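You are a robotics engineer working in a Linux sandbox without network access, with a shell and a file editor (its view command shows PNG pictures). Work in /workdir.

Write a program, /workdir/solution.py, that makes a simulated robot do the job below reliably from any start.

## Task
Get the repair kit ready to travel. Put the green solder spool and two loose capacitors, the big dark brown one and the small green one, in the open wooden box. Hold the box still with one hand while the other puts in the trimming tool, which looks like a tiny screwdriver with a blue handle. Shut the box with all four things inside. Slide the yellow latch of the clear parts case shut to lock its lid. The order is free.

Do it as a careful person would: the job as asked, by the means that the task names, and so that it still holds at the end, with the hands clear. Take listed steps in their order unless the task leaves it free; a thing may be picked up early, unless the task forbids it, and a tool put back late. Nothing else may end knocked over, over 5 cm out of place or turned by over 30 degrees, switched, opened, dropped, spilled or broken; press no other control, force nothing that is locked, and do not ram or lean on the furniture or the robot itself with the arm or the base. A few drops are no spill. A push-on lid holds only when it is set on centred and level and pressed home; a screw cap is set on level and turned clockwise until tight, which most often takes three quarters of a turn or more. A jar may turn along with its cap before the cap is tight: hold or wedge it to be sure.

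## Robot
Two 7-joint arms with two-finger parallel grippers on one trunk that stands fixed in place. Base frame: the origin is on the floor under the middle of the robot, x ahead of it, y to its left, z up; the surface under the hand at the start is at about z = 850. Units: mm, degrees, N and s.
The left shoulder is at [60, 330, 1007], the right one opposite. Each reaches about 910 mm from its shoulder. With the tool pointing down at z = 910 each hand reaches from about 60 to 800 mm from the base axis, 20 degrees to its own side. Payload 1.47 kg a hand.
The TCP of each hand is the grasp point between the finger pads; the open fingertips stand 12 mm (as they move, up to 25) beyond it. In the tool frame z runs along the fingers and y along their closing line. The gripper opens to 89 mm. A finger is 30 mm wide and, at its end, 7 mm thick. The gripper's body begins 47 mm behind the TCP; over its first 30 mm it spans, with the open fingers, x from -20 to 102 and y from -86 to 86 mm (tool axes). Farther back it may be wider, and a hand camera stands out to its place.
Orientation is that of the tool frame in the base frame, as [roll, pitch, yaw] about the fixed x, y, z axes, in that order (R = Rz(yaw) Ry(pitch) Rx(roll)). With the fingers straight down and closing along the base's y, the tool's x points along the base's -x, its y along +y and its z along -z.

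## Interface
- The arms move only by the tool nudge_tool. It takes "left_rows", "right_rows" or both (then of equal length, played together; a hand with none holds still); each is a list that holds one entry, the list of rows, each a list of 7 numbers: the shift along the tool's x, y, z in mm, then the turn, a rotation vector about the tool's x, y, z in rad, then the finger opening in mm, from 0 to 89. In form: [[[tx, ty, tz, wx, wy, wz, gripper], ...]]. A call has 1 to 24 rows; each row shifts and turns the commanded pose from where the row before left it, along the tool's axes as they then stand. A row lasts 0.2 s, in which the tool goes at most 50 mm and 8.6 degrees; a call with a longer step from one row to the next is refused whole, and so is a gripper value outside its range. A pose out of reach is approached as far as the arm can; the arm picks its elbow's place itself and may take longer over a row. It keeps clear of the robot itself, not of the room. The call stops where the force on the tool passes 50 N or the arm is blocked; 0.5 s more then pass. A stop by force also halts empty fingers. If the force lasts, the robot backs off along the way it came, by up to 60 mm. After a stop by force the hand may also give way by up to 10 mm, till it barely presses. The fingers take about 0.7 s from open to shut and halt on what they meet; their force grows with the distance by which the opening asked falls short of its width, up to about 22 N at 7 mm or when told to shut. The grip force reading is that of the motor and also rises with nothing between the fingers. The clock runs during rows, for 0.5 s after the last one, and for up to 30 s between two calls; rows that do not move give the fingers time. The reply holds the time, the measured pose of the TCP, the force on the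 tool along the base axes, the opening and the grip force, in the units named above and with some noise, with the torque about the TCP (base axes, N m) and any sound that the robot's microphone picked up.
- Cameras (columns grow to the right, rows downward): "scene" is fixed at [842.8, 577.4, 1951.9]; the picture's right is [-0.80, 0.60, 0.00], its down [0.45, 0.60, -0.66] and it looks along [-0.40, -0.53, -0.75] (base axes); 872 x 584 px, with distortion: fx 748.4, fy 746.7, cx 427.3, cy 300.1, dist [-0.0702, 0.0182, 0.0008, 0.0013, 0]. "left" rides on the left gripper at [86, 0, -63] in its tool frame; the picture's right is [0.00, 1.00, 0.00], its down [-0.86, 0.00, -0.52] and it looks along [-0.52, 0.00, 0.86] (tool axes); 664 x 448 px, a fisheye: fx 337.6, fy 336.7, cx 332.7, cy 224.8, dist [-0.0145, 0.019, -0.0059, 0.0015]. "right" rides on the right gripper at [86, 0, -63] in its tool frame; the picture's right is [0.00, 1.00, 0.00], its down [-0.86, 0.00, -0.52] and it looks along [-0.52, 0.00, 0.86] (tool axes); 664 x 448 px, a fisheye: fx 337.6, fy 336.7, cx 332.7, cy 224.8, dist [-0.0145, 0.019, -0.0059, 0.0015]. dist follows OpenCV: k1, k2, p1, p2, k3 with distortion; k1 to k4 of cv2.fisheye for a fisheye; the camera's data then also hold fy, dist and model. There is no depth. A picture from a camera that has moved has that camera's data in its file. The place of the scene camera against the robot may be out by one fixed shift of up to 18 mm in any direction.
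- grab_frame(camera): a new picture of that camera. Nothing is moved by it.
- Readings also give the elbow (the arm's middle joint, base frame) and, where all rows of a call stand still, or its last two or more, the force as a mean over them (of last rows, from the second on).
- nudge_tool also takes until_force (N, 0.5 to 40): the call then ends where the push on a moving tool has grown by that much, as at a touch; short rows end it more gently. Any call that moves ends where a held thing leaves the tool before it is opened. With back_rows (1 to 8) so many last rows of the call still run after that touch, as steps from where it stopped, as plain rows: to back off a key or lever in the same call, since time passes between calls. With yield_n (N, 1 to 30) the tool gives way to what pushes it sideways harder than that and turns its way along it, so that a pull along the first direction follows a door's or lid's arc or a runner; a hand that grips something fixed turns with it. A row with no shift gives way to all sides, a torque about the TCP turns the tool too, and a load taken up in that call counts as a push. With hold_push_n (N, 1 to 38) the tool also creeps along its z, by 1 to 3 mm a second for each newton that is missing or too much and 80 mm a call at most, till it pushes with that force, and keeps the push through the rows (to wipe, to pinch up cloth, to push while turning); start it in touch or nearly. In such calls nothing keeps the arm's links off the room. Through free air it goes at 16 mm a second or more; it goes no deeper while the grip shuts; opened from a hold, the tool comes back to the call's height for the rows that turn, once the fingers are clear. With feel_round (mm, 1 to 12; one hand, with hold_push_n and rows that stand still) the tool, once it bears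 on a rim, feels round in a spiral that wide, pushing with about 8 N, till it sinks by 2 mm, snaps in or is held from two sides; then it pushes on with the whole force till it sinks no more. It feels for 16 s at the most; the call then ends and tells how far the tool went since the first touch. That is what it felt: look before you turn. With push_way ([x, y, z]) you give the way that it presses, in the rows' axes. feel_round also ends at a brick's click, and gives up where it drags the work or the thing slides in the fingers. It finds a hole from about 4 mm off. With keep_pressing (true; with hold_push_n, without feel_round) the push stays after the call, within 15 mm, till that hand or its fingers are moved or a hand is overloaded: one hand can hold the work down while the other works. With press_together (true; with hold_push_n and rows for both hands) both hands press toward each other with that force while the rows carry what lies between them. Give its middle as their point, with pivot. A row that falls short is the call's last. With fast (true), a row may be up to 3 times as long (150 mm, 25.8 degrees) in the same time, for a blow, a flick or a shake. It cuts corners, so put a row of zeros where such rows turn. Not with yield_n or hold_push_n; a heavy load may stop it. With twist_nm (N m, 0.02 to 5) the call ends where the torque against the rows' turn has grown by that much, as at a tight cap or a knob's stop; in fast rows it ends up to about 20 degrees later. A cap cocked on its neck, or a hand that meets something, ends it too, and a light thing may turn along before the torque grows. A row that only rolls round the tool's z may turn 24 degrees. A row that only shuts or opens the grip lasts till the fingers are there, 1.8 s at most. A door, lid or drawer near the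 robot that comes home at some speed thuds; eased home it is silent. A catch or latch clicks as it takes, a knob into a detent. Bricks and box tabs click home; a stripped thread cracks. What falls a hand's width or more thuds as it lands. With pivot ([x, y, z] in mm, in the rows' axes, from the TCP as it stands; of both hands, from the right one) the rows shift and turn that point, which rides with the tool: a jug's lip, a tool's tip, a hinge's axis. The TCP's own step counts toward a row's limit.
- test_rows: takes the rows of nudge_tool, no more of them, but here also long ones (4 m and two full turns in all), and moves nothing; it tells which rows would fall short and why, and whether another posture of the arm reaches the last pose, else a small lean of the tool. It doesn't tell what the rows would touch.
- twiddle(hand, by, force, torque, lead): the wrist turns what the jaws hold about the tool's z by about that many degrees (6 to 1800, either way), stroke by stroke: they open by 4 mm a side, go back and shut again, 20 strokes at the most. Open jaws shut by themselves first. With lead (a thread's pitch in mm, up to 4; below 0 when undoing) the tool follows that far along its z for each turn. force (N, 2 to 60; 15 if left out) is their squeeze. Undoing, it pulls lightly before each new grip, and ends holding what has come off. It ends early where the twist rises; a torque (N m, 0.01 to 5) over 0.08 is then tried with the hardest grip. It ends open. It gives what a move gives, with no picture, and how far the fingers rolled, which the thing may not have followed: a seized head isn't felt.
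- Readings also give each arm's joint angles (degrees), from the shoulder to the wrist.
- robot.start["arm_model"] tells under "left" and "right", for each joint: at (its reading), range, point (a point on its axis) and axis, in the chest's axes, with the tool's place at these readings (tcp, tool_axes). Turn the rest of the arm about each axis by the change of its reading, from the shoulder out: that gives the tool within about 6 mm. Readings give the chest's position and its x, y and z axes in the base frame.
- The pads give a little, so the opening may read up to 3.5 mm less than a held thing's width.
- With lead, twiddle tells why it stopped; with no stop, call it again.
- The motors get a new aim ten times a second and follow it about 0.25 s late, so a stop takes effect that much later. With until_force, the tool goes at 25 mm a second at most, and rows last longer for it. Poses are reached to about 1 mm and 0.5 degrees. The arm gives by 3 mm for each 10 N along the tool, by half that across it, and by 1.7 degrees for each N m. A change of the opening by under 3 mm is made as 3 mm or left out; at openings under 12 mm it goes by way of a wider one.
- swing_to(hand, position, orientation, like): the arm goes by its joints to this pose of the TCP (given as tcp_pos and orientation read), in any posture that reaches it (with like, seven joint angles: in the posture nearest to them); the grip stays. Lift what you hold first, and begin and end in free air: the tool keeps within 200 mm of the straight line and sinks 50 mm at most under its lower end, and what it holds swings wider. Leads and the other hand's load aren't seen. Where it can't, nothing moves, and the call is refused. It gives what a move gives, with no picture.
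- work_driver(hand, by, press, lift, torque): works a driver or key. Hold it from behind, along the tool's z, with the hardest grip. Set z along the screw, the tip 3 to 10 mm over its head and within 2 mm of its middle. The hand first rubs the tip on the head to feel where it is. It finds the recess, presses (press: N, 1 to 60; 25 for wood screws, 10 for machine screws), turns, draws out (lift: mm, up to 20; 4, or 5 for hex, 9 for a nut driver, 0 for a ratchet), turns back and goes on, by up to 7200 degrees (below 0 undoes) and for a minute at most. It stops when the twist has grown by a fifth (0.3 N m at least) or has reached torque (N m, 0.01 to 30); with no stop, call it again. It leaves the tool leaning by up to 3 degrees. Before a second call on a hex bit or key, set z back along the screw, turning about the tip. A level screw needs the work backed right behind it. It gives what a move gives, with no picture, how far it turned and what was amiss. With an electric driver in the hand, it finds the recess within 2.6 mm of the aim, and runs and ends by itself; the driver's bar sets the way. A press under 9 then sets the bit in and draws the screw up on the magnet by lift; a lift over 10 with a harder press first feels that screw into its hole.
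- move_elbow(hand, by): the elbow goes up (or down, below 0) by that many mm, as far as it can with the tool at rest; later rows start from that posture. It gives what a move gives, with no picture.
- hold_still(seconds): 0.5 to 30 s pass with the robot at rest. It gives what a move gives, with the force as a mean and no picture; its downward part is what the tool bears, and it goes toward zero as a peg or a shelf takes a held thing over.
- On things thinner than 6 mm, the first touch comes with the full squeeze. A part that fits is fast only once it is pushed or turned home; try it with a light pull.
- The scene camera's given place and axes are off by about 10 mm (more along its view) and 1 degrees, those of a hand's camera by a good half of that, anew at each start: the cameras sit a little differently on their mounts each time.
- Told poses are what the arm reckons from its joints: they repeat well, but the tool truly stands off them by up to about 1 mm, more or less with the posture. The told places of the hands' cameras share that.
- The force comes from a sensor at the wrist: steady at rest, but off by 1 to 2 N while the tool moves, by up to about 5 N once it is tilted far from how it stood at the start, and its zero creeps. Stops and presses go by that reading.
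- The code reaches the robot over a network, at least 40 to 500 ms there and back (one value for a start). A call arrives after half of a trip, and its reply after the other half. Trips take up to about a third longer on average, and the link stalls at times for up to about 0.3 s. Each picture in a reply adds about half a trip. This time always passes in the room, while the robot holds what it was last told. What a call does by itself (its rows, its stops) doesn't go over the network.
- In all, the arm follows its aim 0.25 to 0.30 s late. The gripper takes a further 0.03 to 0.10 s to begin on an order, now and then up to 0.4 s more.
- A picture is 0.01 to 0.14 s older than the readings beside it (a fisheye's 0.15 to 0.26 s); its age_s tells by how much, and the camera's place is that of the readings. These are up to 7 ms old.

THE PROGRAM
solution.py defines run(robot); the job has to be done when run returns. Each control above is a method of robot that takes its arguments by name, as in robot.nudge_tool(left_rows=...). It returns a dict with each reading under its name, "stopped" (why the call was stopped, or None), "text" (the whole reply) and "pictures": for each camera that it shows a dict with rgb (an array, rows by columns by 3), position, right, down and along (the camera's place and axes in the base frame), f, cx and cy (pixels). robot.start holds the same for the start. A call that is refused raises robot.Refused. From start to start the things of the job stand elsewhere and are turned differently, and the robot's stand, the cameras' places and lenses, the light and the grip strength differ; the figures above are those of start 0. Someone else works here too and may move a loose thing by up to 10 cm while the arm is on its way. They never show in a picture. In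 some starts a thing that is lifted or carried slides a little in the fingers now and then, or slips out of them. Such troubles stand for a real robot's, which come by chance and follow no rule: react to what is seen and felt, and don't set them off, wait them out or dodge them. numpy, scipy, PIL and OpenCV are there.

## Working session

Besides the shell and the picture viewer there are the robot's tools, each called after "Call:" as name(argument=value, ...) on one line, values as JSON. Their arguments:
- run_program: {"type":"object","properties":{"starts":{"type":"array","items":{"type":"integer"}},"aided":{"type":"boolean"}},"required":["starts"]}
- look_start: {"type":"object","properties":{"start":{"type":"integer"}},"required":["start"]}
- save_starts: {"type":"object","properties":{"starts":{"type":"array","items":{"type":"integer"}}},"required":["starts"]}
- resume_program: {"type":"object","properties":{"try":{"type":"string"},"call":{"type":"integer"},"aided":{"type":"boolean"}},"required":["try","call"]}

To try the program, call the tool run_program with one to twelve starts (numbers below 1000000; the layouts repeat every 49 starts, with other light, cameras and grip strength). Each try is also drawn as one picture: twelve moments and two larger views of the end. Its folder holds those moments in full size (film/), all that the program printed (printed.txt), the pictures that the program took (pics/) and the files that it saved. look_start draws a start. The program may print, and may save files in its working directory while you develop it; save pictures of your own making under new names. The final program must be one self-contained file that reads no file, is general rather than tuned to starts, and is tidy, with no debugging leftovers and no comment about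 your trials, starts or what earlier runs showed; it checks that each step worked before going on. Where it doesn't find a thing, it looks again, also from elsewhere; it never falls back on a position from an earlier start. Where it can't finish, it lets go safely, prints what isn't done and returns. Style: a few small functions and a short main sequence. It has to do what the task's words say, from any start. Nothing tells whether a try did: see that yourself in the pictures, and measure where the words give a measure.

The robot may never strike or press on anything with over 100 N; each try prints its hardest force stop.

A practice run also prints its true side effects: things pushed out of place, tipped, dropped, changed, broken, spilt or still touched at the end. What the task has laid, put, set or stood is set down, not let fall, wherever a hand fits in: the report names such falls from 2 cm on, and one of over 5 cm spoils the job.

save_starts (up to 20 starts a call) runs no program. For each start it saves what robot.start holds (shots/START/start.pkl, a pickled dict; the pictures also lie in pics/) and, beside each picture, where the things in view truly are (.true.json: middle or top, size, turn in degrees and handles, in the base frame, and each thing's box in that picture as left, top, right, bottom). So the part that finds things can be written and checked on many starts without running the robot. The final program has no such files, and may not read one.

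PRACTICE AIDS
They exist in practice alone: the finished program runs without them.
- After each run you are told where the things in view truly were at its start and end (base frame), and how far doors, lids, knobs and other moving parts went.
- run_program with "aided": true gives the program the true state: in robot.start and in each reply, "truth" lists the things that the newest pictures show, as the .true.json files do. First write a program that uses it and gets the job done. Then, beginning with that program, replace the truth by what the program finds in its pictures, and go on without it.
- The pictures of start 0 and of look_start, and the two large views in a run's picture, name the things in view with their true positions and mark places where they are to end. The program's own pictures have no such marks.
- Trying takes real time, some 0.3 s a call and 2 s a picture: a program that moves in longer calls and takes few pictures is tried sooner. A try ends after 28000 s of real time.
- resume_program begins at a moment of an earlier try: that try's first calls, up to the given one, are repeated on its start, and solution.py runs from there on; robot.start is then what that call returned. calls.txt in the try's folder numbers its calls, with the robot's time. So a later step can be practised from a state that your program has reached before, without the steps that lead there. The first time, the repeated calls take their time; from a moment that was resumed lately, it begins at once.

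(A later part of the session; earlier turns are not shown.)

```bash
cd /workdir; cat dev/p3.py
```

```text
# ---------------------------------------------------------------- the bench

Thing = collections.namedtuple("Thing", "width height symmetry slot blocks")
THINGS = {
    "tool": Thing(13, 9, 360, (12, -36, 0, 87),
                  np.array([block((-23, 23), (-6.5, 6.5), (0, 9)), block((23, 59), (-2, 2), (2.5, 6.5))])),
    "small capacitor": Thing(12, 12, 180, (17.5, 37.5, 8, 0),
                             np.array([block((-10, 10), (-6, 6), (0, 12)), block((-18, 18), (-3, 3), (5, 7))])),
    "spool": Thing(44, 22, 15, (-13.5, 19, 9, 0),
                   turn(z=np.arange(4) * 45) @ block((-22, 22), (-9.1, 9.1), (0, 22))),
    "big capacitor": Thing(18, 18, 180, (-10.5, -34.5, 12, 0),
                           np.array([block((-16, 16), (-9, 9), (0, 18)), block((-24.5, 24.5), (-4, 4), (8, 13))]))}
CASE = block((-10, 190), (-150, 150), (0, 60))[None]
CELL = 8
CELLS = grid(np.arange(120, 760, CELL), np.arange(-560, 640, CELL), (TABLE + 8,)).reshape(80, -1, 3)
LOOKOUTS = ((340, 220, 20), (430, 230, 5), (360, 20, 20))
MORE_LOOKOUTS = ((270, 100, 25), (480, 90, 20), (330, 340, 20), (480, 330, 25), (340, -120, 20))


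class Bench:
    """The robot and what is known of the things on the table."""

    def __init__(self, robot):
        self.robot, self.readings = robot, robot.start
        self.arms = [Arm(self, "left"), Arm(self, "right")]
        self.box, self.box_home, self.front, self.lid, self.latch, self.edge = None, None, None, LID_OPEN, None, 0
        self.loose, self.packed, self.dropped, self.views, self.troubled = {}, {}, {}, [], True
        self.rng, self.margin, self.goes = np.random.default_rng(0), 2.5, collections.Counter()
        self.clutter = np.zeros(CELLS.shape[:2], bool)

    def obstacles(self, without=None, with_box=True):
        """All that a hand must not hit, as blocks. The table lies a little low, for fingertips to come close."""
        parts = [[block((self.edge, 1500), (-1500, 1500), (TABLE - 50, TABLE - 5)),
                  block((-70, 30), (-50, 50), (TABLE - 200, 2000))],
                 [shift(*arm.points[0]) @ block((-65, 65), (-65, 65), (-300, 70)) for arm in self.arms]]
        parts += [pose @ THINGS[name].blocks for name, pose in self.loose.items() if name != without]
        if with_box and self.box is not None:
            parts.append(self.box @ box_blocks(self.lid))
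            parts += [self.box @ pose @ THINGS[name].blocks for name, pose in self.packed.items()]
        if self.latch is not None:
            parts.append(self.latch @ CASE)
        for row, cells in zip(self.clutter, CELLS):
            for first, last in cells[np.flatnonzero(np.diff(np.r_[0, row, 0])).reshape(-1, 2) - (0, 1)]:
                top = TABLE + (110 if last[1] > 480 else 30)
                parts.append([block(first[0] + (-4, 4), (first[1] - 4, last[1] + 4), (TABLE, top))])
        return np.concatenate(parts)

    def spot(self, view, besides):
        """The loose things that a picture shows besides these known ones, as name -> (pose, doubt)."""
        known = [self.box @ box_blocks(self.lid), NOTHING if self.latch is None else self.latch @ CASE]
        known += [self.loose[name] @ THINGS[name].blocks for name in besides]
        view.hidden |= covered(view, corners(np.concatenate(known)), 4)
        view.hidden |= view.field(lambda pixels: view.ground(pixels, 0)[:, 0]) < self.edge + 4
        return {name: (toward_tip(self.views, pose) if name == "tool" else pose,
                       doubt + np.linalg.norm((view.pose - pose)[:2, 3]) / 4000)
                for name, (pose, doubt) in find_things(view).items() if name not in besides}

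    def map_clutter(self, view):
        """Mark the cells of the table on which the picture shows something other than the loose things."""
        mask = standing_out(view)
        for name, pose in self.loose.items():
            mask &= ~covered(view, corners(pose @ THINGS[name].blocks), 2200 / distance(view.pose, pose))
        mask = cv2.morphologyEx(mask.astype(np.uint8), cv2.MORPH_CLOSE, np.ones((7, 7)))
        mask = cv2.morphologyEx(mask, cv2.MORPH_OPEN, np.ones((7, 7)))
        taken = sample(np.where(view.hidden, np.nan, mask), view.pixels(CELLS))
        clear_sight = np.isfinite(taken) & (unit(view.pose[:3, 3] - CELLS)[..., 2] > 0.6)
        self.clutter[clear_sight] = taken[clear_sight] > 0.5

    def take_in(self):
        """Find the box, the latch, the loose things and the clutter anew in the pictures."""
        views = copy.deepcopy(self.views)
        self.edge, self.loose = table_edge(views), {}
        self.box, self.lid = find_box(views, (LID_OPEN,) if self.front is None else (0, LID_OPEN))
        latches = [(distance(view.pose, pose), pose) for view in views if (pose := find_latch(view)) is not None]
        self.latch = min(latches, key=lambda pair: pair[0], default=(0, self.latch))[1]
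        if self.box is None:
            return
        if not self.lid and self.box[:3, 0] @ self.front < 0:
            self.box = self.box @ turn(z=180)
        self.front = self.box[:3, 0]
        for _ in range(2):
            sightings = [sighting for view in views for sighting in self.spot(view, self.loose).items()]
            for name, (pose, doubt) in sorted(sightings, key=lambda sighting: -sighting[1][1]):
                if name not in self.packed or doubt < 0.12:
                    self.packed.pop(name, None)
                    self.loose[name] = pose
        self.clutter[:] = False
        for view in views:
            self.map_clutter(view)

    def follow_box(self, view):
        """Correct the box's pose from a close picture."""
        view.hidden |= covered(view, corners([self.box @ block((-39, 39), (-64, 64), (RIM - 1, RIM))]), 0)
        pose, _ = find_box([view], [self.lid], self.box)
        if pose is None or distance(pose, self.box) > 10 or abs(wrap(heading_of(pose) - heading_of(self.box))) > 6:
            raise Trouble("the box is not where it was")
        print('  box moved by', (np.linalg.inv(self.box) @ pose)[:2, 3].round(1), round(wrap(heading_of(pose) - heading_of(self.box)), 1), find_box.n) #D
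        self.box = pose

    def missing(self):
        return [name for name in THINGS if name not in self.loose and name not in self.packed] + [
            name for name in ("box", "latch") if getattr(self, name) is None]


def lookout(arm, x, y, lean):
    arm.other.park()
    arm.travel(shift(x, arm.side * y, TABLE + 280) @ downward(arm.side * 20, lean), 89)


def look_around(arm):
    """Pictures of the table from a few places, which also serve to calibrate the camera on the fingers."""
    shots = []
    for place in LOOKOUTS + MORE_LOOKOUTS:
        lookout(arm, *place)
        shots.append(arm.picture())
        if len(shots) >= len(LOOKOUTS):
            correction = calibrate([View(shot[0]) for shot in shots], *shots[-1][1:])
            if correction is not None:
                arm.correction = correction
                return [arm.view(*shot) for shot in shots]
    raise Trouble(f"the {arm.name} camera does not see its fingers")


def survey(bench, thorough=False):
    """Look the table over with both hands, and from further places while something is missing."""
    bench.views = [view for arm in bench.arms for view in look_around(arm)]
    bench.take_in()
    for arm, place in itertools.product(bench.arms[::-1], MORE_LOOKOUTS):
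        if thorough or bench.missing():
            lookout(arm, *place)
            bench.views.append(arm.look())
            bench.take_in()
    print('  survey', bench.edge, getattr(find_box, 'n', 0), {k[:3]: (*p[:2, 3].round().tolist(), round(heading_of(p))) for k, p in {**bench.loose, 'box': bench.box, 'latch': bench.latch}.items() if p is not None}, bench.missing()) #D


# ---------------------------------------------------------------- planning

def ranked(costs, room, least, worth=2):
    """Indices of the candidates with at least that much room, the cheap and roomy ones first."""
    for batch in np.array_split(np.argsort(costs), len(costs) // 250 + 1):
        if len(batch):
            gap = room(batch)
            order = np.argsort(costs[batch] - worth * gap)
            yield from batch[order][gap[order] > least]


def over_grasp(grasp):
    return grasp @ shift(z=-55)


def grasp_room(bench, arm, name, grasps):
    ways = np.stack([grasps, grasps @ shift(z=-25), over_grasp(grasps), shift(z=50) @ over_grasp(grasps)], 1)
    return arm.room(ways, THINGS[name].width + 14, bench.obstacles(without=name))


def grasps_of(bench, arm, name, lean):
    """Ways to pick a thing up with at most that lean, as (pose of the thing, pose of the hand)."""
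    thing, opening = THINGS[name], THINGS[name].width + 14
    spin, pitch, roll = grid(np.arange(0, 360, min(thing.symmetry, 180)), np.arange(-30, 31, 10),
                             (0,) if name == "spool" else (-16, -8, 0, 8, 16)).T
    turned = downward(0, pitch, roll)
    sag = abs(turned[:, 2, :2]) @ (15, opening / 2 + 6)
    depth = (thing.height / 2 - 1.5 - sag) / abs(turned[:, 2, 2])
    toward_corner = np.clip(pitch / 2, -11, 11) * (thing.height < 20)
    depth += abs(turned[:, 2, 0] * toward_corner / turned[:, 2, 2])
    frames = bench.loose[name] @ turn(z=spin)
    middle = shift(-8 * (name == "tool") * np.cos(np.radians(spin)), 0, thing.height / 2)
    grasps = frames @ middle @ turned @ shift(toward_corner, 0, depth - fingertip(thing.width))
    if thing.symmetry == 360:
        frames[:] = bench.loose[name]
    costs = np.hypot(pitch, 1.5 * roll)
    usable = np.flatnonzero((costs <= lean) & (depth > thing.width / 2 * abs(turned[:, 2, 1])))
    frames, grasps, costs = frames[usable], grasps[usable], costs[usable]
    costs = costs + abs(arm.solve(grasps)[0][:, 6]) / 30

    def room(batch):
        eyes = (over_grasp(grasps[batch]) @ (86, 0, -63, 1))[:, :3]
        sight = bar(eyes, (frames[batch] @ (0, 0, thing.height, 1))[:, :3], 14)
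        in_view = gaps(sight[:, None], bench.box @ box_blocks(bench.lid), 1) > 0
        return np.where(in_view, grasp_room(bench, arm, name, grasps[batch]), -1)

    return ((frames[i], grasps[i]) for i in ranked(costs, room, 2.5))


def places_of(bench, arm, name, held, lean):
    """Poses of the hand, in the box's frame, that put a thing held like this into the box, near its slot."""
    thing, count, rng = THINGS[name], 3000, bench.rng
    mirror = rng.choice((-1, 1), count)
    if "tool" in bench.packed:
        mirror[:] = -np.sign(bench.packed["tool"][1, 3])
    noise = rng.normal(size=(6, count)) * rng.random(count) ** 1.3
    x, y = thing.slot[0] + 12 * noise[0], mirror * (thing.slot[1] + 24 * noise[1])
    heading = mirror * (thing.slot[3] + 50 * noise[2]) + (thing.symmetry < 360) * rng.choice((0, 180), count)
    tilt = noise[3:5] * lean * rng.choice((0.5, 1.5), count)
    most = min(16 if lean < 30 else 24, RIM - FLOOR - thing.height - 3)
    rise = np.clip(thing.slot[2] + noise[5] * max(15, lean), 0, most)
    poses = shift(x, y, 0) @ turn(*tilt) @ turn(z=heading)
    poses[:, 2, 3] = FLOOR + rise - lowest(poses[:, None] @ thing.blocks)
    slant = np.hypot(*tilt)
    costs = 0.6 * slant + 0.3 * rise + np.hypot(12 * noise[0], 24 * noise[1]) + 5 * abs(noise[2])
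    usable = (slant <= lean) & (poses[:, 2, 3] < FLOOR + max(18, most + 2)) & (abs(x) < 34) & (abs(y) < 58)
    places, costs, obstacles = poses[usable] @ np.linalg.inv(held), costs[usable], bench.obstacles(without=name)

    def room(batch):
        ways = bench.box @ shift(z=np.array([0, 18, 36, 85])) @ places[batch, None]
        return arm.room(ways, thing.width + 6, obstacles, held @ thing.blocks, far=bench.margin)

    return (places[i] for i in ranked(costs, room, 0.5, worth=5))


def over_pinch(pinch):
    return shift(z=60) @ pinch


def pinches_of(bench, arm):
    """Poses of the hand, in the box's frame, that hold the box by a wall, with the arm's blocks there."""
    walls = [(shift(43.75, 0, RIM) @ turn(z=side * 90), (30, 42, 52)) for side in (-1, 1)]
    walls += [(shift(0, side * 68.75, RIM), (5, 16, 27)) for side in (-1, 1)]
    pinches = np.array([wall @ shift(along, 0, -16) @ downward(heading, lean)
                        @ shift(np.sign(lean) * (15 if heading == 0 else -15), 0, -fingertip(7))
                        for wall, spots in walls
                        for along, heading, lean in grid(spots, (0, 180), (0, 15, 28, 40, 50, 60, 70))])
    ways = bench.box @ shift(z=np.array([0, 25, 60, 110])) @ pinches[:, None]
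    pinches = pinches[arm.room(ways, 20, bench.obstacles(without="tool"), parked=False) > 2.5]
    return pinches, arm.blocks(arm.solve(bench.box @ pinches)[0], 20) if len(pinches) else None


def pinch_beside(bench, arm, name, held, place, pinches, blocks):
    """The pinch that leaves the most room to the arm that puts a thing in, or None."""
    if not len(pinches):
        return None
    way = bench.box @ shift(z=np.array([0, 40, 85])) @ place
    room = gaps(blocks, arm.blocks(arm.solve(way)[0], THINGS[name].width + 6).reshape(-1, 4, 4), 45)
    room[gaps(blocks, (way[:, None] @ held @ THINGS[name].blocks).reshape(-1, 4, 4), 8) < 5] = 0
    best = np.argmax(room - 10 * (1 + pinches[:, 2, 2]) + 2 * bench.rng.random(len(room)))
    return pinches[best] if room[best] > 30 else None


Plan = collections.namedtuple("Plan", "arm held place pinch")


def plan_place(bench, arm, name, held, lean):
    """Where a thing held like this goes in the box and, for the trimming tool, the other hand's hold; or None."""
    holds = pinches_of(bench, arm.other) if name == "tool" else None
    for place in itertools.islice(places_of(bench, arm, name, held, lean), 2 * lean):
        pinch = holds and pinch_beside(bench, arm, name, held, place, *holds)
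        if holds is None or pinch is not None:
            return Plan(arm, held, place, pinch)
    return None


def plan_packing(bench, name, known):
    """Choose the hand, the grasp and the place for a thing, or None; known keeps the places worked out so far."""
    def stretch(arm):
        return max(np.linalg.norm(pose[:2, 3] - arm.points[0, :2]) for pose in (bench.box, bench.loose[name]))

    choices = itertools.product((11, 22, 34), sorted(bench.arms, key=stretch))
    for lean, arm in sorted(choices, key=lambda choice: bench.goes[name, choice[1]] // 2):
        for frame, grasp in itertools.islice(grasps_of(bench, arm, name, lean), 30):
            held = np.linalg.inv(grasp) @ frame
            key = lean, arm, *held.round(2).flat
            if key not in known:
                known[key] = plan_place(bench, arm, name, held, lean)
            if known[key]:
                bench.loose[name] = frame
                return known[key]
    return None


def plan_relay(bench, name, known):
    """A grasp and a free spot on the table from where the thing can then be packed, or None."""
    start, thing = bench.loose[name], THINGS[name]
    spots = bench.rng.uniform((bench.edge + 70, -250, 0), (480, 250, 360), (600, 3))
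    spots = shift(spots[:, 0], spots[:, 1], TABLE) @ turn(z=spots[:, 2])
    around = gaps(spots[:, None] @ thing.blocks, bench.obstacles(without=name)[1:], 80)
    costs = np.linalg.norm(spots[:, :2, 3] - (360, 0), axis=1) / 4 - around
    options = [(arm, frame, np.linalg.inv(grasp) @ frame) for lean in (11, 34) for arm in bench.arms[::-1]
               for frame, grasp in itertools.islice(grasps_of(bench, arm, name, lean), 1)]
    for arm, frame, held in options:
        usable = (around > 30) & (grasp_room(bench, arm, name, spots @ np.linalg.inv(held)) > 3)
        for spot in spots[usable][np.argsort(costs[usable])[:8]]:
            bench.loose[name] = spot
            packable = plan_packing(bench, name, known)
            bench.loose[name] = frame if packable else start
            if packable:
                return Plan(arm, held, spot @ np.linalg.inv(held), None)
    return None


def way_of_box(start, goal):
    share = np.linspace(0, 1, 21)[1:]
    spin = wrap(heading_of(goal) - heading_of(start))
    return shift(*np.outer((goal - start)[:3, 3], share)) @ start @ turn(z=spin * share)


def slides_of(bench):
    """Free ways for the box; first the short ones that end clear of the loose things and handy for both arms."""
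    reach, bearing, spin = grid((35, 70, 110), np.radians(np.arange(0, 360, 45)), (0, -25, 25, -55, 55)).T
    goals = shift(reach * np.cos(bearing), reach * np.sin(bearing)) @ bench.box @ turn(z=spin)
    blocks, obstacles = box_blocks(bench.lid), bench.obstacles(with_box=False)[1:]
    loose = np.concatenate([pose @ THINGS[name].blocks for name, pose in bench.loose.items()])
    awkward = np.linalg.norm(goals[:, :2, 3] - (380, 100), axis=1) / 3 + 40 * np.maximum(0, goals[:, 1, 0])
    costs = (reach + abs(spin)) / 5 + awkward - gaps(goals[:, None] @ blocks, loose, 80)
    for goal in goals[np.argsort(costs)]:
        way = way_of_box(bench.box, goal)
        room = gaps(way[:, None] @ blocks, obstacles, 9)
        if room[-1] > 8 and room.min() > 1 and goal[0, 3] - abs(goal[0, :2]) @ (50, 75) > bench.edge:
            yield way


def packable_with(bench, name, box):
    """Whether, with the box in that pose, a hand could pick the thing up and a hand could put it in."""
    bench = copy.copy(bench)
    bench.box = box
    holds = [np.linalg.inv(grasp) @ frame for arm in bench.arms
             for frame, grasp in itertools.islice(grasps_of(bench, arm, name, 34), 2)]
    return any(plan_place(bench, arm, name, held, 22) for held in holds for arm in bench.arms)


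def plan_slide(bench, ways):
    """The first of these ways of the box along which a hand can draw it; gives (arm, pinch, way)."""
    pinches = [(arm, pinch) for arm in bench.arms for pinch in pinches_of(bench, arm)[0]]
    pinches.sort(key=lambda pair: pair[1][2, 2])
    for way in ways:
        boxes = np.r_[[bench.box], way[1::2], [shift(z=60) @ way[-1]]]
        for arm, pinch in pinches:
            if arm.room((boxes @ pinch)[None], 20, bench.obstacles(with_box=False))[0] > 2.5:
                return arm, pinch, way
    raise Trouble("no way to make room by moving the box")
```

```bash
cd /workdir; cat dev/p1.py dev/p1b.py
```

```text
"""Pack the repair kit: four things into the wooden box, its lid shut, the parts case latched.

Units are mm, degrees and N. Poses are 4 x 4 matrices. A "block" is a pose whose axes are scaled to
the half sizes of a cuboid; everything that can collide is a stack of blocks.
"""
import collections
import contextlib
import copy
import itertools

import cv2
import numpy as np
from scipy.optimize import least_squares
from scipy.spatial import ConvexHull
from scipy.spatial.transform import Rotation

TABLE = 850.0
FLOOR, RIM = 10.0, 46.0
LID_OPEN = 105.0
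HIGH = TABLE + 270
NOTHING = np.zeros((0, 4, 4))


class Trouble(Exception):
    """A step did not work."""


# ---------------------------------------------------------------- geometry

def shift(x=0.0, y=0.0, z=0.0):
    offset = np.stack(np.broadcast_arrays(x, y, z), -1)
    out = np.tile(np.eye(4), offset.shape[:-1] + (1, 1))
    out[..., :3, 3] = offset
    return out


def turn(x=0.0, y=0.0, z=0.0):
    vector = np.stack(np.broadcast_arrays(x, y, z), -1)
    out = np.tile(np.eye(4), vector.shape[:-1] + (1, 1))
    out[..., :3, :3] = Rotation.from_rotvec(vector, degrees=True).as_matrix()
    return out


def pose_of(position, axes):
    out = shift(*position)
    out[:3, :3] = Rotation.from_matrix(axes).as_matrix()
    return out


def block(*spans):
    return shift(*np.mean(spans, 1)) @ np.diag([*np.ptp(spans, axis=1) / 2, 1])


def apply(pose, points):
    return points @ pose[:3, :3].T + pose[:3, 3]


def unit(vectors):
    return vectors / (np.linalg.norm(vectors, axis=-1, keepdims=True) + 1e-12)


def wrap(angle, period=360):
    return (angle + period / 2) % period - period / 2


def heading_of(pose):
    return np.degrees(np.arctan2(pose[..., 1, 0], pose[..., 0, 0]))


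def distance(a, b):
    return np.linalg.norm((a - b)[..., :3, 3], axis=-1)


def between(start, end, step):
    """Poses on the straight line from start (left out) to end, which is turned nearly alike."""
    return np.linspace(start, end, 1 if np.allclose(start, end) else int(distance(start, end) / step) + 2)[1:]


def grid(*values):
    return np.stack(np.meshgrid(*values, indexing="ij"), -1).reshape(-1, len(values)).astype(float)


def ring(x, y, radius, count=16):
    angle = np.arange(count) * 2 * np.pi / count
    return np.c_[x + radius * np.cos(angle), y + radius * np.sin(angle)]


def prism(xs, section):
    return np.array([(x, y, z) for x in xs for y, z in section], float)


def corners(blocks):
    return [apply(b, grid(*[(-1, 1)] * 3)) for b in blocks]


def lowest(blocks):
    return (blocks[..., 2, 3] - abs(blocks[..., 2, :3]).sum(-1)).min(-1)


def gaps(movers, fixed, far):
    """For each stack of moving blocks, its distance from the fixed blocks, up to far; below 0 if they overlap."""
    size, fixed_size = abs(movers[..., :3, :3]).sum(-1), abs(fixed[:, :3, :3]).sum(-1)
    low, high = (movers[..., :3, 3] - size).min((0, 1)), (movers[..., :3, 3] + size).max((0, 1))
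    near = (abs(fixed[:, :3, 3] - (low + high) / 2) - fixed_size - (high - low) / 2 < far).all(1)
    fixed, fixed_size = fixed[near], fixed_size[near]
    apart = abs(movers[:, :, None, :3, 3] - fixed[:, :3, 3]) - size[:, :, None] - fixed_size
    stack, part, other = np.nonzero((apart < far).all(-1))
    a, b = movers[stack, part, :3], fixed[other, :3]
    u, v = unit(a[..., :3].swapaxes(1, 2)), unit(b[..., :3].swapaxes(1, 2))
    axes = unit(np.concatenate([u, v, np.cross(u[:, :, None], v[:, None]).reshape(-1, 9, 3) + 1e-6], 1))
    span = abs(axes @ np.concatenate([a[..., :3], b[..., :3]], 2)).sum(2)
    out = np.full(len(movers), float(far))
    np.minimum.at(out, stack, (abs(axes @ (a - b)[..., 3:])[..., 0] - span).max(1))
    return out


def fingertip(opening):
    """How far the fingertips stand beyond the TCP."""
    return 55 * np.sqrt(1 - ((opening - 18) / 110) ** 2) - 30.5


def lid_pose(angle):
    return shift(-48, 0, RIM) @ turn(y=-np.asarray(angle))


# ---------------------------------------------------------------- seeing

class View:
    """A hand camera's picture, with colours scaled so that the table is white."""

    def __init__(self, picture, correction=np.eye(4)):
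        axes = np.array([picture[name] for name in ("right", "down", "along")]).T
        self.pose = pose_of(picture["position"], axes) @ correction
        self.lens = picture
        rgb = cv2.GaussianBlur(picture["rgb"].astype(np.float32) + 2, (0, 0), 0.7)
        light = rgb.sum(2)
        pale = (light >= np.percentile(light, 70)) & (rgb.min(2) > 0.65 * rgb.max(2))
        self.rgb = rgb / np.median(rgb[pale], 0) if pale.any() else rgb / 255
        self.grey = self.rgb.mean(2)
        self.tint = self.rgb / (self.rgb.sum(2, keepdims=True) + 0.1)
        self.hidden = self.field(lambda pixels: np.hypot(*(pixels - (picture["cx"], picture["cy"])).T)) > 360
        self.hidden[[0, -1]] = self.hidden[:, [0, -1]] = True

    def field(self, function):
        """A smooth function of the pixels, as a picture."""
        height, width = self.grey.shape
        rows = np.arange(1.5, height, 4)
        values = function(grid(rows, np.arange(1.5, width, 4))[:, ::-1])
        return cv2.resize(values.reshape(len(rows), -1), (width, height))

    def bend(self, angle):
        return 1 + angle ** 2 * np.polyval(self.lens["dist"][3::-1], angle ** 2)

    def rays(self, pixels):
        lens = self.lens
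        flat = (np.asarray(pixels) - (lens["cx"], lens["cy"])) / (lens["f"], lens["fy"])
        angle = radius = np.linalg.norm(flat, axis=-1, keepdims=True)
        for _ in range(5):
            angle = radius / self.bend(angle)
        return np.concatenate([np.sin(angle) * unit(flat), np.cos(angle)], -1)

    def pixels(self, points):
        lens, local = self.lens, unit(apply(np.linalg.inv(self.pose), points))
        angle = np.arccos(local[..., 2:])
        return unit(local[..., :2]) * angle * self.bend(angle) * (lens["f"], lens["fy"]) + (lens["cx"], lens["cy"])

    def ground(self, pixels, height):
        """Where the pixels' rays come down to this height above the table."""
        way, eye = self.rays(pixels) @ self.pose[:3, :3].T, self.pose[:3, 3]
        return eye + way * (TABLE + height - eye[2]) / np.minimum(way[..., 2:], -0.05)


def outline_distance(solids, camera, rays):
    """Signed distance, in about pixels, of camera rays from the outline of some convex solids."""
    distances = []
    for solid in solids:
        seen = unit(apply(np.linalg.inv(camera), solid))
        middle = unit(seen.mean(0))
        across = unit(np.cross(middle, (0.3, 0.9, 0.1)))
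        flat = np.c_[seen @ across, seen @ np.cross(middle, across)] / (seen @ middle)[:, None]
        rim = seen[ConvexHull(flat, qhull_options="QJ").vertices]
        distances.append((rays @ unit(np.cross(np.roll(rim, -1, 0), rim)).T).max(1))
    return 337 * np.min(distances, 0)


def robust_fit(residuals, guess, scales):
    for scale in scales:
        guess = least_squares(residuals, guess, loss="cauchy", f_scale=scale, max_nfev=12).x
    return guess


def finger_solids(opening):
    def plate(ys, half, front, back, bevel):
        return np.array([(side * x, y, z) for side in (-1, 1) for y in ys for x, z in
                         ((half - bevel, front), (half, front - bevel), (half, back + bevel), (half - bevel, back))])
    pin = (11.2, -45.7)
    root = (20.7 - opening / 2, -77.2 - fingertip(opening))
    parts = [plate((0.3, 2.2), 14.6, -1, -38.1, 1.7), plate((2.2, 7.2), 15.7, 0, -40.6, 2),
             grid((-8.1, 8.1), (5, 13.9), (-45, -11.6)),
             prism((-13.3, 13.3), np.r_[ring(*pin, 6), ring(*root, 6)]),
             prism((-9, 9), np.r_[ring(*pin, 5), ring(27.1, -60, 3.9)])]
    return [(part + (0, opening / 2, fingertip(opening) - 0.35)) * (1, side, 1) for part in parts for side in (1, -1)]


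def finger_edges(views):
    """Rays along the edges of what stays dark in all these pictures: the open fingers."""
    grey = cv2.resize(np.max([view.grey for view in views], 0), None, fx=3, fy=3, interpolation=cv2.INTER_CUBIC)
    window = np.ones((19, 19), np.uint8)
    high, low = cv2.dilate(grey, window), cv2.erode(grey, window)
    dark = (grey < np.where(high - low > 0.25, (high + low) / 2, 0.35)).astype(np.uint8)
    dark = cv2.morphologyEx(dark, cv2.MORPH_OPEN, np.ones((7, 7), np.uint8))
    edge = (dark > cv2.erode(dark, np.ones((3, 3), np.uint8))) & (high - low > 0.3) & (low < 0.3)
    pixels = (np.argwhere(edge)[:, ::-1] + 0.5) / 3 - 0.5
    height, width = views[0].grey.shape
    wanted = (pixels[:, 1] > 0.45 * height) & (pixels[:, 1] < height - 4) & (abs(pixels[:, 0] / width - 0.5) < 0.41)
    return views[0].rays(pixels[wanted][::9])


def calibrate(views, tool, opening):
    """The correction of a hand camera's place that makes the fingers appear where they are, or None."""
    rays, solids = finger_edges(views), finger_solids(opening)
    nominal = np.linalg.inv(tool) @ views[-1].pose

    def misfit(x):
        return outline_distance(solids, nominal @ shift(*x[:3]) @ turn(*x[3:6]), rays)

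    def residuals(x):
        return np.r_[misfit(x) - x[6], x / (23, 23, 23, 2, 2, 2, 1)]

    tries = np.c_[grid(*[np.arange(-16, 17, 4)] * 3), np.zeros((729, 4))]
    x = max(tries, key=lambda x: np.exp(-misfit(x) ** 2 / 50).sum())
    x = robust_fit(residuals, x, (4, 1.5, 0.5))
    calibrate.n = (abs(misfit(x)) < 1).sum(), len(rays), x, rays, misfit(x) #D
    return shift(*x[:3]) @ turn(*x[3:6]) if (abs(misfit(x)) < 1).sum() > 150 else None


def box_blocks(lid):
    """The box and its lid; the walls are taken a little thick, so that nothing is planned to graze them."""
    walls = [block((-50, 50), (-75, 75), (0, 5))]
    walls += [turn(z=a) @ block(*spans, (0, RIM)) for a in (0, 180)
              for spans in (((38, 47), (-72, 72)), ((-47, 47), (63, 72)))]
    return np.r_[walls, lid_pose(lid) @ [block((3, 97), (-72, 72), (0, 6.4)), block((90, 104), (-41, -18), (0, 8))]]


def box_solids(lid):
    return corners([block((-47, 47), (-72, 72), (4.6, RIM)), lid_pose(lid) @ block((2, 96), (-72, 72), (0, 6.4))])


def cylinder(length, diameter):
    return prism((-length / 2, length / 2), ring(0, diameter / 2, diameter / 2))


SOLIDS = {"tool": [prism((-22.5, 22.5), np.r_[grid((-6.3, 6.3), (1.5, 7.5)), grid((-5, 5), (0, 9))])],
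          "spool": [prism((0, 22), ring(0, 0, 22))[:, ::-1]],
          "big capacitor": [cylinder(32, 18)], "small capacitor": [cylinder(20, 12)],
          "latch": [grid((-9.5, 9.5), (-30.5, 30.5), (57.5, 60)), grid((-9.5, -7), (-30.5, 30.5), (47, 60))]}


def covered(view, solids, margin):
    """The pixels that lie on these solids or within the margin of them."""
    return view.field(lambda pixels: outline_distance(solids, view.pose, view.rays(pixels))) < margin


def blobs(mask, least):
    """The outlines, as pixels, of the mask's patches of at least that area."""
    found = cv2.findContours(mask.astype(np.uint8), cv2.RETR_EXTERNAL, cv2.CHAIN_APPROX_NONE)[0]
    return [outline[:, 0] for outline in found if cv2.contourArea(outline) >= least]


def filled(view, outline):
    return cv2.fillPoly(np.zeros(view.grey.shape, np.uint8), [outline], 1) > 0


def fit_place(solids, sightings, guess, scales):
    """Fit x, y and turn of solids standing on the table to outlines, given as (view, pixels)."""
    rays = [(view.pose, view.rays(pixels)) for view, pixels in sightings]

    def place(x):
        return shift(x[0], x[1], TABLE) @ turn(z=x[2])

    def misfit(x):
        placed = [apply(place(x), solid) for solid in solids]
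        return np.concatenate([outline_distance(placed, *seen) for seen in rays]) - x[3]

    x = robust_fit(lambda x: np.r_[misfit(x), 2 * x[3], (x[2] - guess[2]) / 50], np.r_[guess, 0], scales)
    return place(x), abs(misfit(x)), x[3]


def sample(image, pixels):
    pixels = np.asarray(pixels, np.float32).reshape(len(pixels), -1, 2)
    return cv2.remap(image.astype(np.float32), pixels[..., 0], pixels[..., 1], cv2.INTER_LINEAR,
                     borderMode=cv2.BORDER_CONSTANT, borderValue=np.nan)


def wood(view):
    red, green, blue = view.tint.transpose(2, 0, 1)
    return (red - green > np.maximum(0.07, 1.5 * (green - blue))) & ~view.hidden


def in_the_open(view, pixels):
    """Those of the pixels that are not next to a hidden part of the picture."""
    return pixels[cv2.dilate(view.hidden.astype(np.uint8), np.ones((7, 7)))[pixels[:, 1], pixels[:, 0]] == 0]


def wood_outline(view):
    return in_the_open(view, np.concatenate(blobs(wood(view), 2000) + [np.zeros((0, 2), int)])[::5])


def box_guesses(views, lid):
    """Rough places of the box, best first: those where most of it falls on wood in the pictures."""
    spots = [view.ground(max(outlines, key=cv2.contourArea), 50).mean(0) for view in views
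             if (outlines := blobs(wood(view), 2000))]
    tries = grid(*np.median(spots, 0)[:2, None] + np.arange(-96, 97, 12), np.arange(0, 360, 10))
    marks = np.r_[grid((-43, 0, 43), (-68, 0, 68), (RIM,)), grid((-43, 43), (-68, 68), (8,)),
                  apply(lid_pose(lid), grid((48, 92), (-68, 0, 68), (3,)))]
    poses = shift(tries[:, 0], tries[:, 1], TABLE) @ turn(z=tries[:, 2])
    points = marks @ poses[:, :3, :3].swapaxes(1, 2) + poses[:, None, :3, 3]
    cost = 0
    for view in views:
        off_wood = cv2.distanceTransform((~(wood(view) | view.hidden)).astype(np.uint8), cv2.DIST_L2, 3)
        penalty = sample(np.minimum(off_wood, 25) + 3 * view.hidden, view.pixels(points))
        cost = cost + np.nan_to_num(penalty, nan=3).sum(1)
    best = [min(np.flatnonzero(tries[:, 2] // 30 == sector), key=cost.__getitem__) for sector in range(12)]
    return tries[sorted(best, key=cost.__getitem__)[:12 if lid else 3]]


def find_box(views, lids, last=None):
    """The pose of the box, or None, and which of these angles its lid has."""
    sightings = [(view, pixels) for view in views if len(pixels := wood_outline(view)) > 30]
    best, share = (None, lids[-1]), 0.65
    for lid in lids if sightings else ():
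        for guess in box_guesses(views, lid) if last is None else [(*last[:2, 3], heading_of(last))]:
            pose, misfit, _ = fit_place(box_solids(lid), sightings, guess, (12, 4, 1) if last is None else (4, 1))
            find_box.n = float(round((misfit < 2).mean(), 2)), len(misfit) #D
            if (misfit < 2).mean() > share:
                best, share = (pose, lid), (misfit < 2).mean()
            if share > 0.85:
                return best
    return best


def standing_out(view):
    """The pixels that do not look like the bare table."""
    light = cv2.morphologyEx(view.grey, cv2.MORPH_CLOSE, np.ones((61, 61), np.uint8))
    mask = (view.grey < 0.6 * np.clip(light, 0.4, 1.1)) | (np.ptp(view.tint, axis=2) > 0.07)
    mask = cv2.morphologyEx(mask.astype(np.uint8), cv2.MORPH_CLOSE, np.ones((3, 3), np.uint8))
    return (cv2.morphologyEx(mask, cv2.MORPH_OPEN, np.ones((3, 3), np.uint8)) > 0) & ~view.hidden


def kind_of(view, patch, length):
    """Which of the four things a patch may be, by its colour and length."""
    red, green, blue = view.tint[patch].T
    if np.median(blue - green) > 0.14 and np.median(view.grey[patch]) < 0.45 and 38 < length < 65:
        return "tool"
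    if np.percentile(red - green, 25) < -0.035 and np.median(blue - green) < 0.03:
        return "spool" if 38 < length < 90 else "small capacitor" if 14 < length < 38 else None
    if np.percentile(red - green, 80) > 0.022 and np.percentile(blue - green, 80) > -0.03 and 26 < length < 56:
        return "big capacitor"
    return None


def rough_place(view, outline, height):
    (x, y), sides, angle = cv2.minAreaRect(view.ground(outline, height)[:, :2].astype(np.float32))
    return np.array([x, y, angle + 90 * (sides[1] > sides[0])]), max(sides)


def toward_tip(views, pose):
    """Turn the trimming tool's pose so that its x points along the thin shaft, in all pictures that show it there."""
    def ridge(view, side):
        strip = apply(pose, grid(side * np.arange(27, 57), np.arange(-8, 8.1, 0.5), (4.5,))).reshape(30, -1, 3)
        profile = np.median(sample(np.where(view.hidden, np.nan, np.log(view.grey)), view.pixels(strip)), 0)
        steps = [[profile - np.roll(profile, by) for by in (-width, 0, width)] for width in (3, 6)]
        return min(abs(np.median(steps, 1))[:, 6:-6].max(), 0.15)

    handle = apply(pose, grid((-14, 14), (0,), (6,)))
    views = [view for view in views if (sample(view.tint[..., 2] - view.tint[..., 1], view.pixels(handle)) > 0.1).all()]
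    vote = np.nansum([ridge(view, 1) - ridge(view, -1) for view in views])
    toward_tip.n = round(float(vote), 2), len(views) #D
    return pose if vote >= 0 else pose @ turn(z=180)


def find_things(view):
    """The things that lie by themselves on the table: name -> (pose, doubt)."""
    found = {}
    for outline in blobs(standing_out(view), 60):
        guess, length = rough_place(view, outline, 9)
        if length > 90 or guess[0] > 750 or abs(guess[1]) > 550:
            continue
        patch = filled(view, cv2.convexHull(outline))
        name, outline = kind_of(view, patch, length), blobs(patch, 0)[0]
        seen = in_the_open(view, outline)
        if name is None or len(seen) < 0.35 * len(outline):
            continue
        pose, misfit, swell = fit_place(SOLIDS[name], [(view, seen)], guess, (3, 1))
        error = (misfit.mean() + abs(swell) / 2) / np.sqrt(patch.sum())
        doubt = error + 0.15 * (1 - len(seen) / len(outline))
        if error < 0.1 and doubt < found.get(name, (None, 1))[1]:
            found[name] = (pose, doubt)
    return found


def table_edge(views):
    """The x at which the pale table begins."""
    xs = np.arange(60, 340, 2)
    points = grid(xs, np.arange(-450, 451, 10), (TABLE,)).reshape(len(xs), -1, 3)
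    grey = np.hstack([sample(np.where(view.hidden, np.nan, view.grey), view.pixels(points)) for view in views])
    dark = (grey < 0.55).sum(1) > (grey >= 0.55).sum(1)
    return xs[dark].max(initial=xs[0])


def find_latch(view):
    """The pose of the yellow latch, with x the way that it slides shut, or None."""
    red, green, blue = view.tint.transpose(2, 0, 1)
    yellow = (green - blue > 0.13) & (red - blue > 0.26) & (view.grey > 0.15) & ~view.hidden
    for outline in sorted(blobs(yellow, 150), key=cv2.contourArea, reverse=True):
        guess, length = rough_place(view, outline, 57)
        if 52 < length < 80 and 350 < guess[0] < 850 and abs(guess[1]) < 520:
            guess[2] = guess[2] % 180 - 90
            pose, misfit, swell = fit_place(SOLIDS["latch"], [(view, outline)], guess, (3, 1))
            find_latch.n = np.median(misfit), swell #D
            if np.median(misfit) < 1.5 and abs(swell) < 2.5:
                return pose
    return None
```

```bash
cd /workdir; cat dev/p2.py; cat dev/tail.py; cat dev/show.sh dev/brief.sh; ls
```

```text
# ---------------------------------------------------------------- arms

def downward(heading, lean_x=0.0, lean_y=0.0):
    """Fingers down, the camera looking toward heading; then leaned so that the wrist goes toward +x, +y."""
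    return turn(x=-np.asarray(lean_y), y=lean_x) @ turn(z=heading) @ turn(y=180)


def hand_blocks(opening):
    gap, tip = opening / 2, fingertip(opening)
    finger = [((-15.7, 15.7), (gap, gap + 7.2), (tip - 41, tip)),
              ((-8.5, 8.5), (gap + 5, gap + 14), (tip - 45, tip - 11)),
              ((-14, 14), (gap + 4, gap + 25), (tip - 56, tip - 38)),
              ((-15, 15), (0, gap + 45), (tip - 90, tip - 52))]
    rest = [((-26, 26), (-55, 55), (-78, -45)), ((-40, 40), (-55, 55), (-165, -78)),
            ((-58, -31), (-16, 16), (-122, -80)), ((37, 80), (-12, 12), (-132, -83)),
            ((68, 114), (-22, 22), (-107, -56)), ((-44, 44), (-44, 44), (-300, -165))]
    return np.array([turn(z=a) @ block(*spans) for spans in finger for a in (0, 180)] + [block(*s) for s in rest])


def bar(start, end, radius):
    """Blocks that reach from the start points to the end points."""
    along = unit(end - start)
    across = unit(np.cross(along, (0.01, 0.02, 1)))
    out = shift(*((start + end) / 2).T)
    out[..., :3, :3] = np.stack([(end - start) / 2, radius * across, radius * np.cross(along, across)], -1)
    return out


class Arm:
    """One arm: its kinematics, its moves and its camera."""

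    def __init__(self, bench, name):
        self.bench, self.name = bench, name
        model, chest = bench.readings["arm_model"][name], np.array(bench.readings["chest position"])
        self.zero = np.array(model["at"])
        self.low, self.high = np.array(model["range"]).T
        self.points, self.axes = model["point"] + chest, unit(np.array(model["axis"]))
        self.home = pose_of(model["tcp"] + chest, np.array(model["tool_axes"]).T)
        self.side = np.sign(self.points[0, 1])
        self.aim, self.opening = self.tool, 89.0
        self.correction = np.eye(4)
        self.load, self.holds, self.source = NOTHING, None, None

    def read(self, what):
        return np.array(self.bench.readings[f"{self.name}_{what}"], float)

    @property
    def tool(self):
        return pose_of(self.read("tcp_pos"), Rotation.from_euler("xyz", self.read("orientation"), True).as_matrix())

    @property
    def other(self):
        return next(arm for arm in self.bench.arms if arm is not self)

    def forward(self, joints):
        """For rows of joint angles: the tool's poses, and the points and axes of the joints."""
        moved, points, axes = np.tile(np.eye(4), (len(joints), 1, 1)), [], []
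        for point, axis, angle in zip(self.points, self.axes, (joints - self.zero).T):
            points.append(moved[:, :3, :3] @ point + moved[:, :3, 3])
            axes.append(moved[:, :3, :3] @ axis)
            moved = moved @ shift(*point) @ turn(*np.outer(axis, angle)) @ shift(*-point)
        return moved @ self.home, np.stack(points, 1), np.stack(axes, 1)

    def solve(self, goals, spare=6):
        """Elbow-up joint angles for these tool poses, and whether each is reached with degrees to spare."""
        wrist = (goals @ (0, 0, -247, 1))[:, :3] - self.points[0]
        bearing = np.degrees(np.arctan2(wrist[:, 1], wrist[:, 0]))
        joints = np.tile([0.0, 0, 0, 105, 0, 75, 0], (len(goals), 1))
        joints[:, 0], joints[:, 6] = -self.side * bearing, self.side * (heading_of(goals) - bearing)
        for _ in range(12):
            tools, points, axes = self.forward(joints)
            error = np.c_[(goals - tools)[:, :3, 3] / 300,
                          Rotation.from_matrix(goals[:, :3, :3] @ tools[:, :3, :3].swapaxes(1, 2)).as_rotvec()]
            slope = np.concatenate([np.cross(axes, tools[:, None, :3, 3] - points) / 300, axes], 2)
            slope[:, 2] = 0
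            step = (slope @ np.linalg.solve(slope.swapaxes(1, 2) @ slope + 1e-3 * np.eye(6), error[..., None]))[..., 0]
            joints = joints + np.degrees(step / np.maximum(1, abs(step).max(1, keepdims=True) / 0.5))
        joints = wrap(joints)
        inside = ((joints > self.low + spare) & (joints < self.high - spare)).all(1) & (joints[:, 3] > 28 + 2 * spare)
        return joints, inside & (abs(error).max(1) < 0.003)

    def blocks(self, joints=None, opening=None):
        """The hand, the links and the shoulder's housing as blocks, for rows of joint angles or as they stand."""
        joints = self.read("joint angles")[None] if joints is None else joints
        tools, points, _ = self.forward(joints)
        ends = [points[:, 0], points[:, 3], points[:, 5], (tools @ (0, 0, -247, 1))[:, :3]]
        links = [bar(a - 45 * unit(b - a), b + 45 * unit(b - a), 52) for a, b in zip(ends, ends[1:])]
        shoulder = shift(*self.points[0]) @ turn(z=-self.side * (joints[:, 0] + 90))
        housing = shoulder @ block((0, 105), (-35, 35), (-60, 90))
        hand = tools[:, None] @ hand_blocks(self.opening if opening is None else opening)
        return np.concatenate([hand, np.stack([*links, housing], 1)], 1)

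    def room(self, ways, opening, obstacles, load=NOTHING, far=8, spare=6, parked=True):
        """For each row of tool poses, the least gap between hand and obstacles; -99 if it is out of reach."""
        out, parts = np.full(len(ways), float(far)), np.r_[hand_blocks(opening), load]
        shoulder = [block((-90, 90), (-90, 90), (-300, 340)), block((0, 142 if parked else 90), (-60, 60), (-300, 120))]
        obstacles = np.r_[obstacles, shift(*self.other.points[0]) @ shoulder]
        for poses in ways.swapaxes(0, 1):
            if (live := out > 0).any():
                out[live] = np.minimum(out[live], gaps(poses[live, None] @ parts, obstacles, far))
        if (live := out > 0).any():
            joints, reached = self.solve(ways[live].reshape(-1, 4, 4), spare)
            smooth = np.ptp(joints[:, 6].reshape(live.sum(), -1), axis=1) < 180
            out[live] = np.where(reached.reshape(live.sum(), -1).all(1) & smooth, out[live], -99)
        return out

    def call(self, control, **arguments):
        """Use a control of the robot; gives the reason if it was stopped."""
        self.bench.readings = reply = getattr(self.bench.robot, control)(**arguments)
        return reply["stopped"]

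    def settle(self, stopped):
        slack = np.linalg.inv(self.aim) @ self.tool
        if stopped or np.linalg.norm(slack[:3, 3]) > 3 or np.trace(slack) < 3.9993:
            self.aim = self.tool
        return stopped

    def follow(self, way, opening=None, step=40, **options):
        """Go through these poses in straight lines; gives the reason if the move was stopped."""
        rows, passed, way = [], [], np.reshape(way, (-1, 4, 4))
        for goal, width in zip(way, np.broadcast_to(self.opening if opening is None else opening, len(way))):
            change = np.linalg.inv(self.aim) @ goal
            spin = Rotation.from_matrix(change[:3, :3]).as_rotvec()
            count = int(max(np.linalg.norm(change[:3, 3]) / step, np.degrees(np.linalg.norm(spin)) / 8)) + 1
            for i in range(count):
                travel = Rotation.from_rotvec(-spin * i / count).apply(change[:3, 3] / count)
                rows.append([*travel.tolist(), *(spin / count).tolist(), float(width)])
            passed.extend(np.linspace(self.aim, goal, count + 1)[1:])
            self.aim, self.opening = goal, float(width)
        for first in range(0, len(rows), 24):
            stopped = self.call("nudge_tool", **{self.name + "_rows": [rows[first:first + 24]]}, **options)
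            if stopped or distance(self.tool, passed[first:first + 24][-1]) > 15:
                break
        return self.settle(stopped)

    def move(self, way, opening=None, step=40):
        """Follow a way that ought to be free."""
        goal, stopped = np.reshape(way, (-1, 4, 4))[-1], self.follow(way, opening, step)
        if not stopped and 3 < distance(self.tool, goal) < 25:
            stopped = self.follow(goal, step=step)
        if stopped or distance(self.tool, goal) > 6:
            raise Trouble(f"the {self.name} hand did not get there ({stopped})")

    def touch(self, goal):
        """Go gently toward the goal and stop at a touch; gives how far it falls short."""
        self.follow(goal, step=5, until_force=4)
        return distance(self.tool, goal)

    def grip(self, opening):
        self.opening = float(opening)
        self.settle(self.call("nudge_tool", **{self.name + "_rows": [[[0, 0, 0, 0, 0, 0, self.opening]]]}))
        return float(self.read("width"))

    def swing(self, goal):
        """Go by the joints, high above the table, into the elbow-up posture; does nothing where that can't be."""
        angles = Rotation.from_matrix(goal[:3, :3]).as_euler("xyz", degrees=True)
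        try:
            stopped = self.call("swing_to", hand=self.name, position=goal[:3, 3].tolist(),
                                orientation=angles.tolist(), like=self.solve(goal[None])[0][0].tolist())
        except self.bench.robot.Refused:
            return
        self.aim = goal
        if self.settle(stopped):
            raise Trouble(f"the {self.name} arm was stopped")

    def route(self, goal):
        """A free way to the goal; with a load it rather goes round an obstacle than over it."""
        ends = self.solve(np.array([self.aim, goal]))[0]
        count = int(max(distance(self.aim, goal) / 24, np.ptp(ends, axis=0).max() / 6)) + 2
        line, share = self.forward(np.linspace(*ends, count))[0], np.linspace(0, 1, count)
        line[:, :3, 3] = np.linspace(self.aim[:3, 3], goal[:3, 3], count)
        line[[0, -1]] = self.aim, goal
        aside = unit(np.cross((goal - self.aim)[:3, 3] + (0, 1, 0), (0, 0, 1)))
        obstacles, width = self.bench.obstacles(), float(self.read("width"))
        shapes = grid(range(900, 1150, 40), (0, 70, -70, 140, -140, 210, -210), (0, 0.2, 0.45))
        shapes = shapes[shapes[:, 0] > min(line[:, 2, 3].min() - 40, 1139)]
        shapes = shapes[np.argsort(abs(shapes) @ (4 if len(self.load) else 1, 0.5, -60))]
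        for least, (level, bulge, ramp) in itertools.product((18, 6), shapes):
            bend = np.clip((0.5 - abs(share - 0.5)) / ramp, 0, 1) if ramp else 1
            bent = shift(*bend * bulge * aside[:2, None], bend * np.maximum(0, level - line[:, 2, 3])) @ line
            way = np.concatenate([between(*leg, 26) for leg in zip([self.aim, *bent], [*bent, goal])])
            need = np.minimum(least, np.minimum(distance(way, self.aim), distance(way, goal)) / 4)
            room = self.room(way[:, None], width, obstacles, far=20, spare=0, parked=False)
            if (room > need).all() and self.clear(way, need):
                print('  route', least, level, bulge, ramp) if len(self.load) else 0 #D
                return way
        raise Trouble(f"no free way for the {self.name} hand")

    def clear(self, way, need):
        """Whether this arm keeps off the other one on that way, and its load off everything."""
        other = self.other.blocks()[0]
        if len(self.load):
            if (gaps(way[:, None] @ self.load, np.r_[self.bench.obstacles(), other], 6) < np.minimum(need, 5)).any():
                return False
        return (gaps(self.blocks(self.solve(way)[0]), other, 30) > 1.5 * need).all()

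    def top(self, pose):
        """The pose, lifted high above the table and brought within the arm's reach."""
        inward = unit((self.points[0] - pose[:3, 3])[:2])
        tops = shift(*np.outer(inward, (0, 60, -60, 120, 180)), max(0, HIGH - pose[2, 3])) @ pose
        return tops[np.argmax(self.solve(tops)[1])]

    def travel(self, goal, opening=None):
        """Go to the goal: an empty hand swings over high up, a loaded one stays low."""
        opening = self.opening if opening is None else opening
        tops = np.array([self.top(self.aim), self.top(goal)])
        tops = tops[1:] if self.aim[2, 3] > HIGH - 30 else tops
        if not len(self.load) and self.solve(tops)[1].all() and self.clear(tops, 4):
            if len(tops) > 1:
                self.move(self.route(tops[0]))
            self.swing(tops[-1])
        if opening < self.opening:
            self.grip(opening)
        if not np.allclose(self.aim, goal):
            self.move(self.route(goal))
        if opening > self.opening:
            self.grip(opening)
        sunk = self.forward(self.solve(goal[None])[0])[1][0, 3, 2] - self.read("elbow")[2]
        if sunk > 25:
            self.settle(self.call("move_elbow", hand=self.name, by=float(sunk)))

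    def park(self):
        goal = shift(100, self.side * 740, HIGH) @ downward(self.side * -90)
        if distance(self.aim, goal) > 10:
            self.travel(goal)

    def view(self, picture, tool, opening):
        view = View(picture, self.correction)
        own = finger_solids(opening) + corners(np.r_[[block((-24, 24), (-53, 53), (-120, -47))], self.load])
        view.hidden |= covered(view, [apply(tool, solid) for solid in own], 3)
        return view

    def picture(self):
        self.call("hold_still", seconds=0.5)
        self.aim = self.tool
        picture = self.bench.robot.grab_frame(camera=self.name)["pictures"][self.name]
        return picture, self.tool, float(self.read("width"))

    def look(self):
        view = self.view(*self.picture())
        view.hidden |= covered(view, corners(self.other.blocks()[0]), 3)
        return view


# ---- dev logger
import sys, pickle, time, traceback
class _Proxy:
    def __init__(s, r): s.r=r; s.start=r.start; s.Refused=r.Refused; s.log=[('start',{},r.start)]
    def __getattr__(s, n):
        def f(**k):
            try: rep=getattr(s.r,n)(**k)
            except s.r.Refused as e:
                print('  #',len(s.log),n,'REFUSED',e); raise
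            s.log.append((n,k,rep))
            h=k.get('hand') or ('left' if 'left_rows' in k else 'right' if 'right_rows' in k else None)
            extra=[l for l in rep['text'].split('\n') if l.startswith('heard')]
            who=[f.name for f in traceback.extract_stack()[:-1] if f.name not in('call','follow','run','_run','<module>','attempt','move','picture','<listcomp>') and f.name[0]!='_' and f.name!='main'][-2:]
            if h and h+'_tcp_pos' in rep:
                print('  #',len(s.log)-1,'%.0f'%rep['time_s'],'>'.join(who),h[0],rep[h+'_tcp_pos'],'F',rep[h+'_contact_force'],'w',rep[h+'_width'],'q',[round(a) for a in rep[h+'_joint angles']],rep['stopped'] or '',*extra)
            elif n!='hold_still': print('  #',len(s.log)-1,'>'.join(who),n,k.get('camera',''),*extra, rep['text'][:300] if n=='test_rows' and 'fall short' in rep['text'] else '')
            return rep
        return f
_run=run
def run(robot):
    real=sys.stdout; sys.stdout=open('out.txt','w',buffering=1); p=_Proxy(robot); t=time.process_time()
    import signal
    def late(*a): raise KeyboardInterrupt('cpu cap')
    try: signal.signal(signal.SIGVTALRM,late); signal.setitimer(signal.ITIMER_VIRTUAL,900)
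    except Exception as e: print('no cap',e)
    try: _run(p)
    except BaseException: traceback.print_exc(file=sys.stdout)
    signal.setitimer(signal.ITIMER_VIRTUAL,0)
    print('cpu %.0f'%(time.process_time()-t),'calls',len(p.log))
    pickle.dump(p.log,open('log.pkl','wb')); sys.stdout.close(); sys.stdout=real
    print(''.join([l for l in open('out.txt') if not l.startswith('  ')][-8:])[-700:])
# usage: show.sh run from to
cut -c1-200 runs/$1/out.txt | sed 's/\[//g; s/\]//g; s/, /,/g; s/stopped in row/STOP/; s/the force on the tool changed.*/touch/; s/^  //' | sed -n "$2,$3p"
# non-call lines of a run
grep -v '^  #' runs/$1/out.txt | cut -c1-130 | sed 's/np.float64//g; s/  */ /g; s/ capacitor//; s/box moved by/bm/' | grep -v survey.*tool | tr '\n' ';' | sed 's/; *plan/\n plan/g'; echo
dev
pics
runs
shots
solution.py
start0
```

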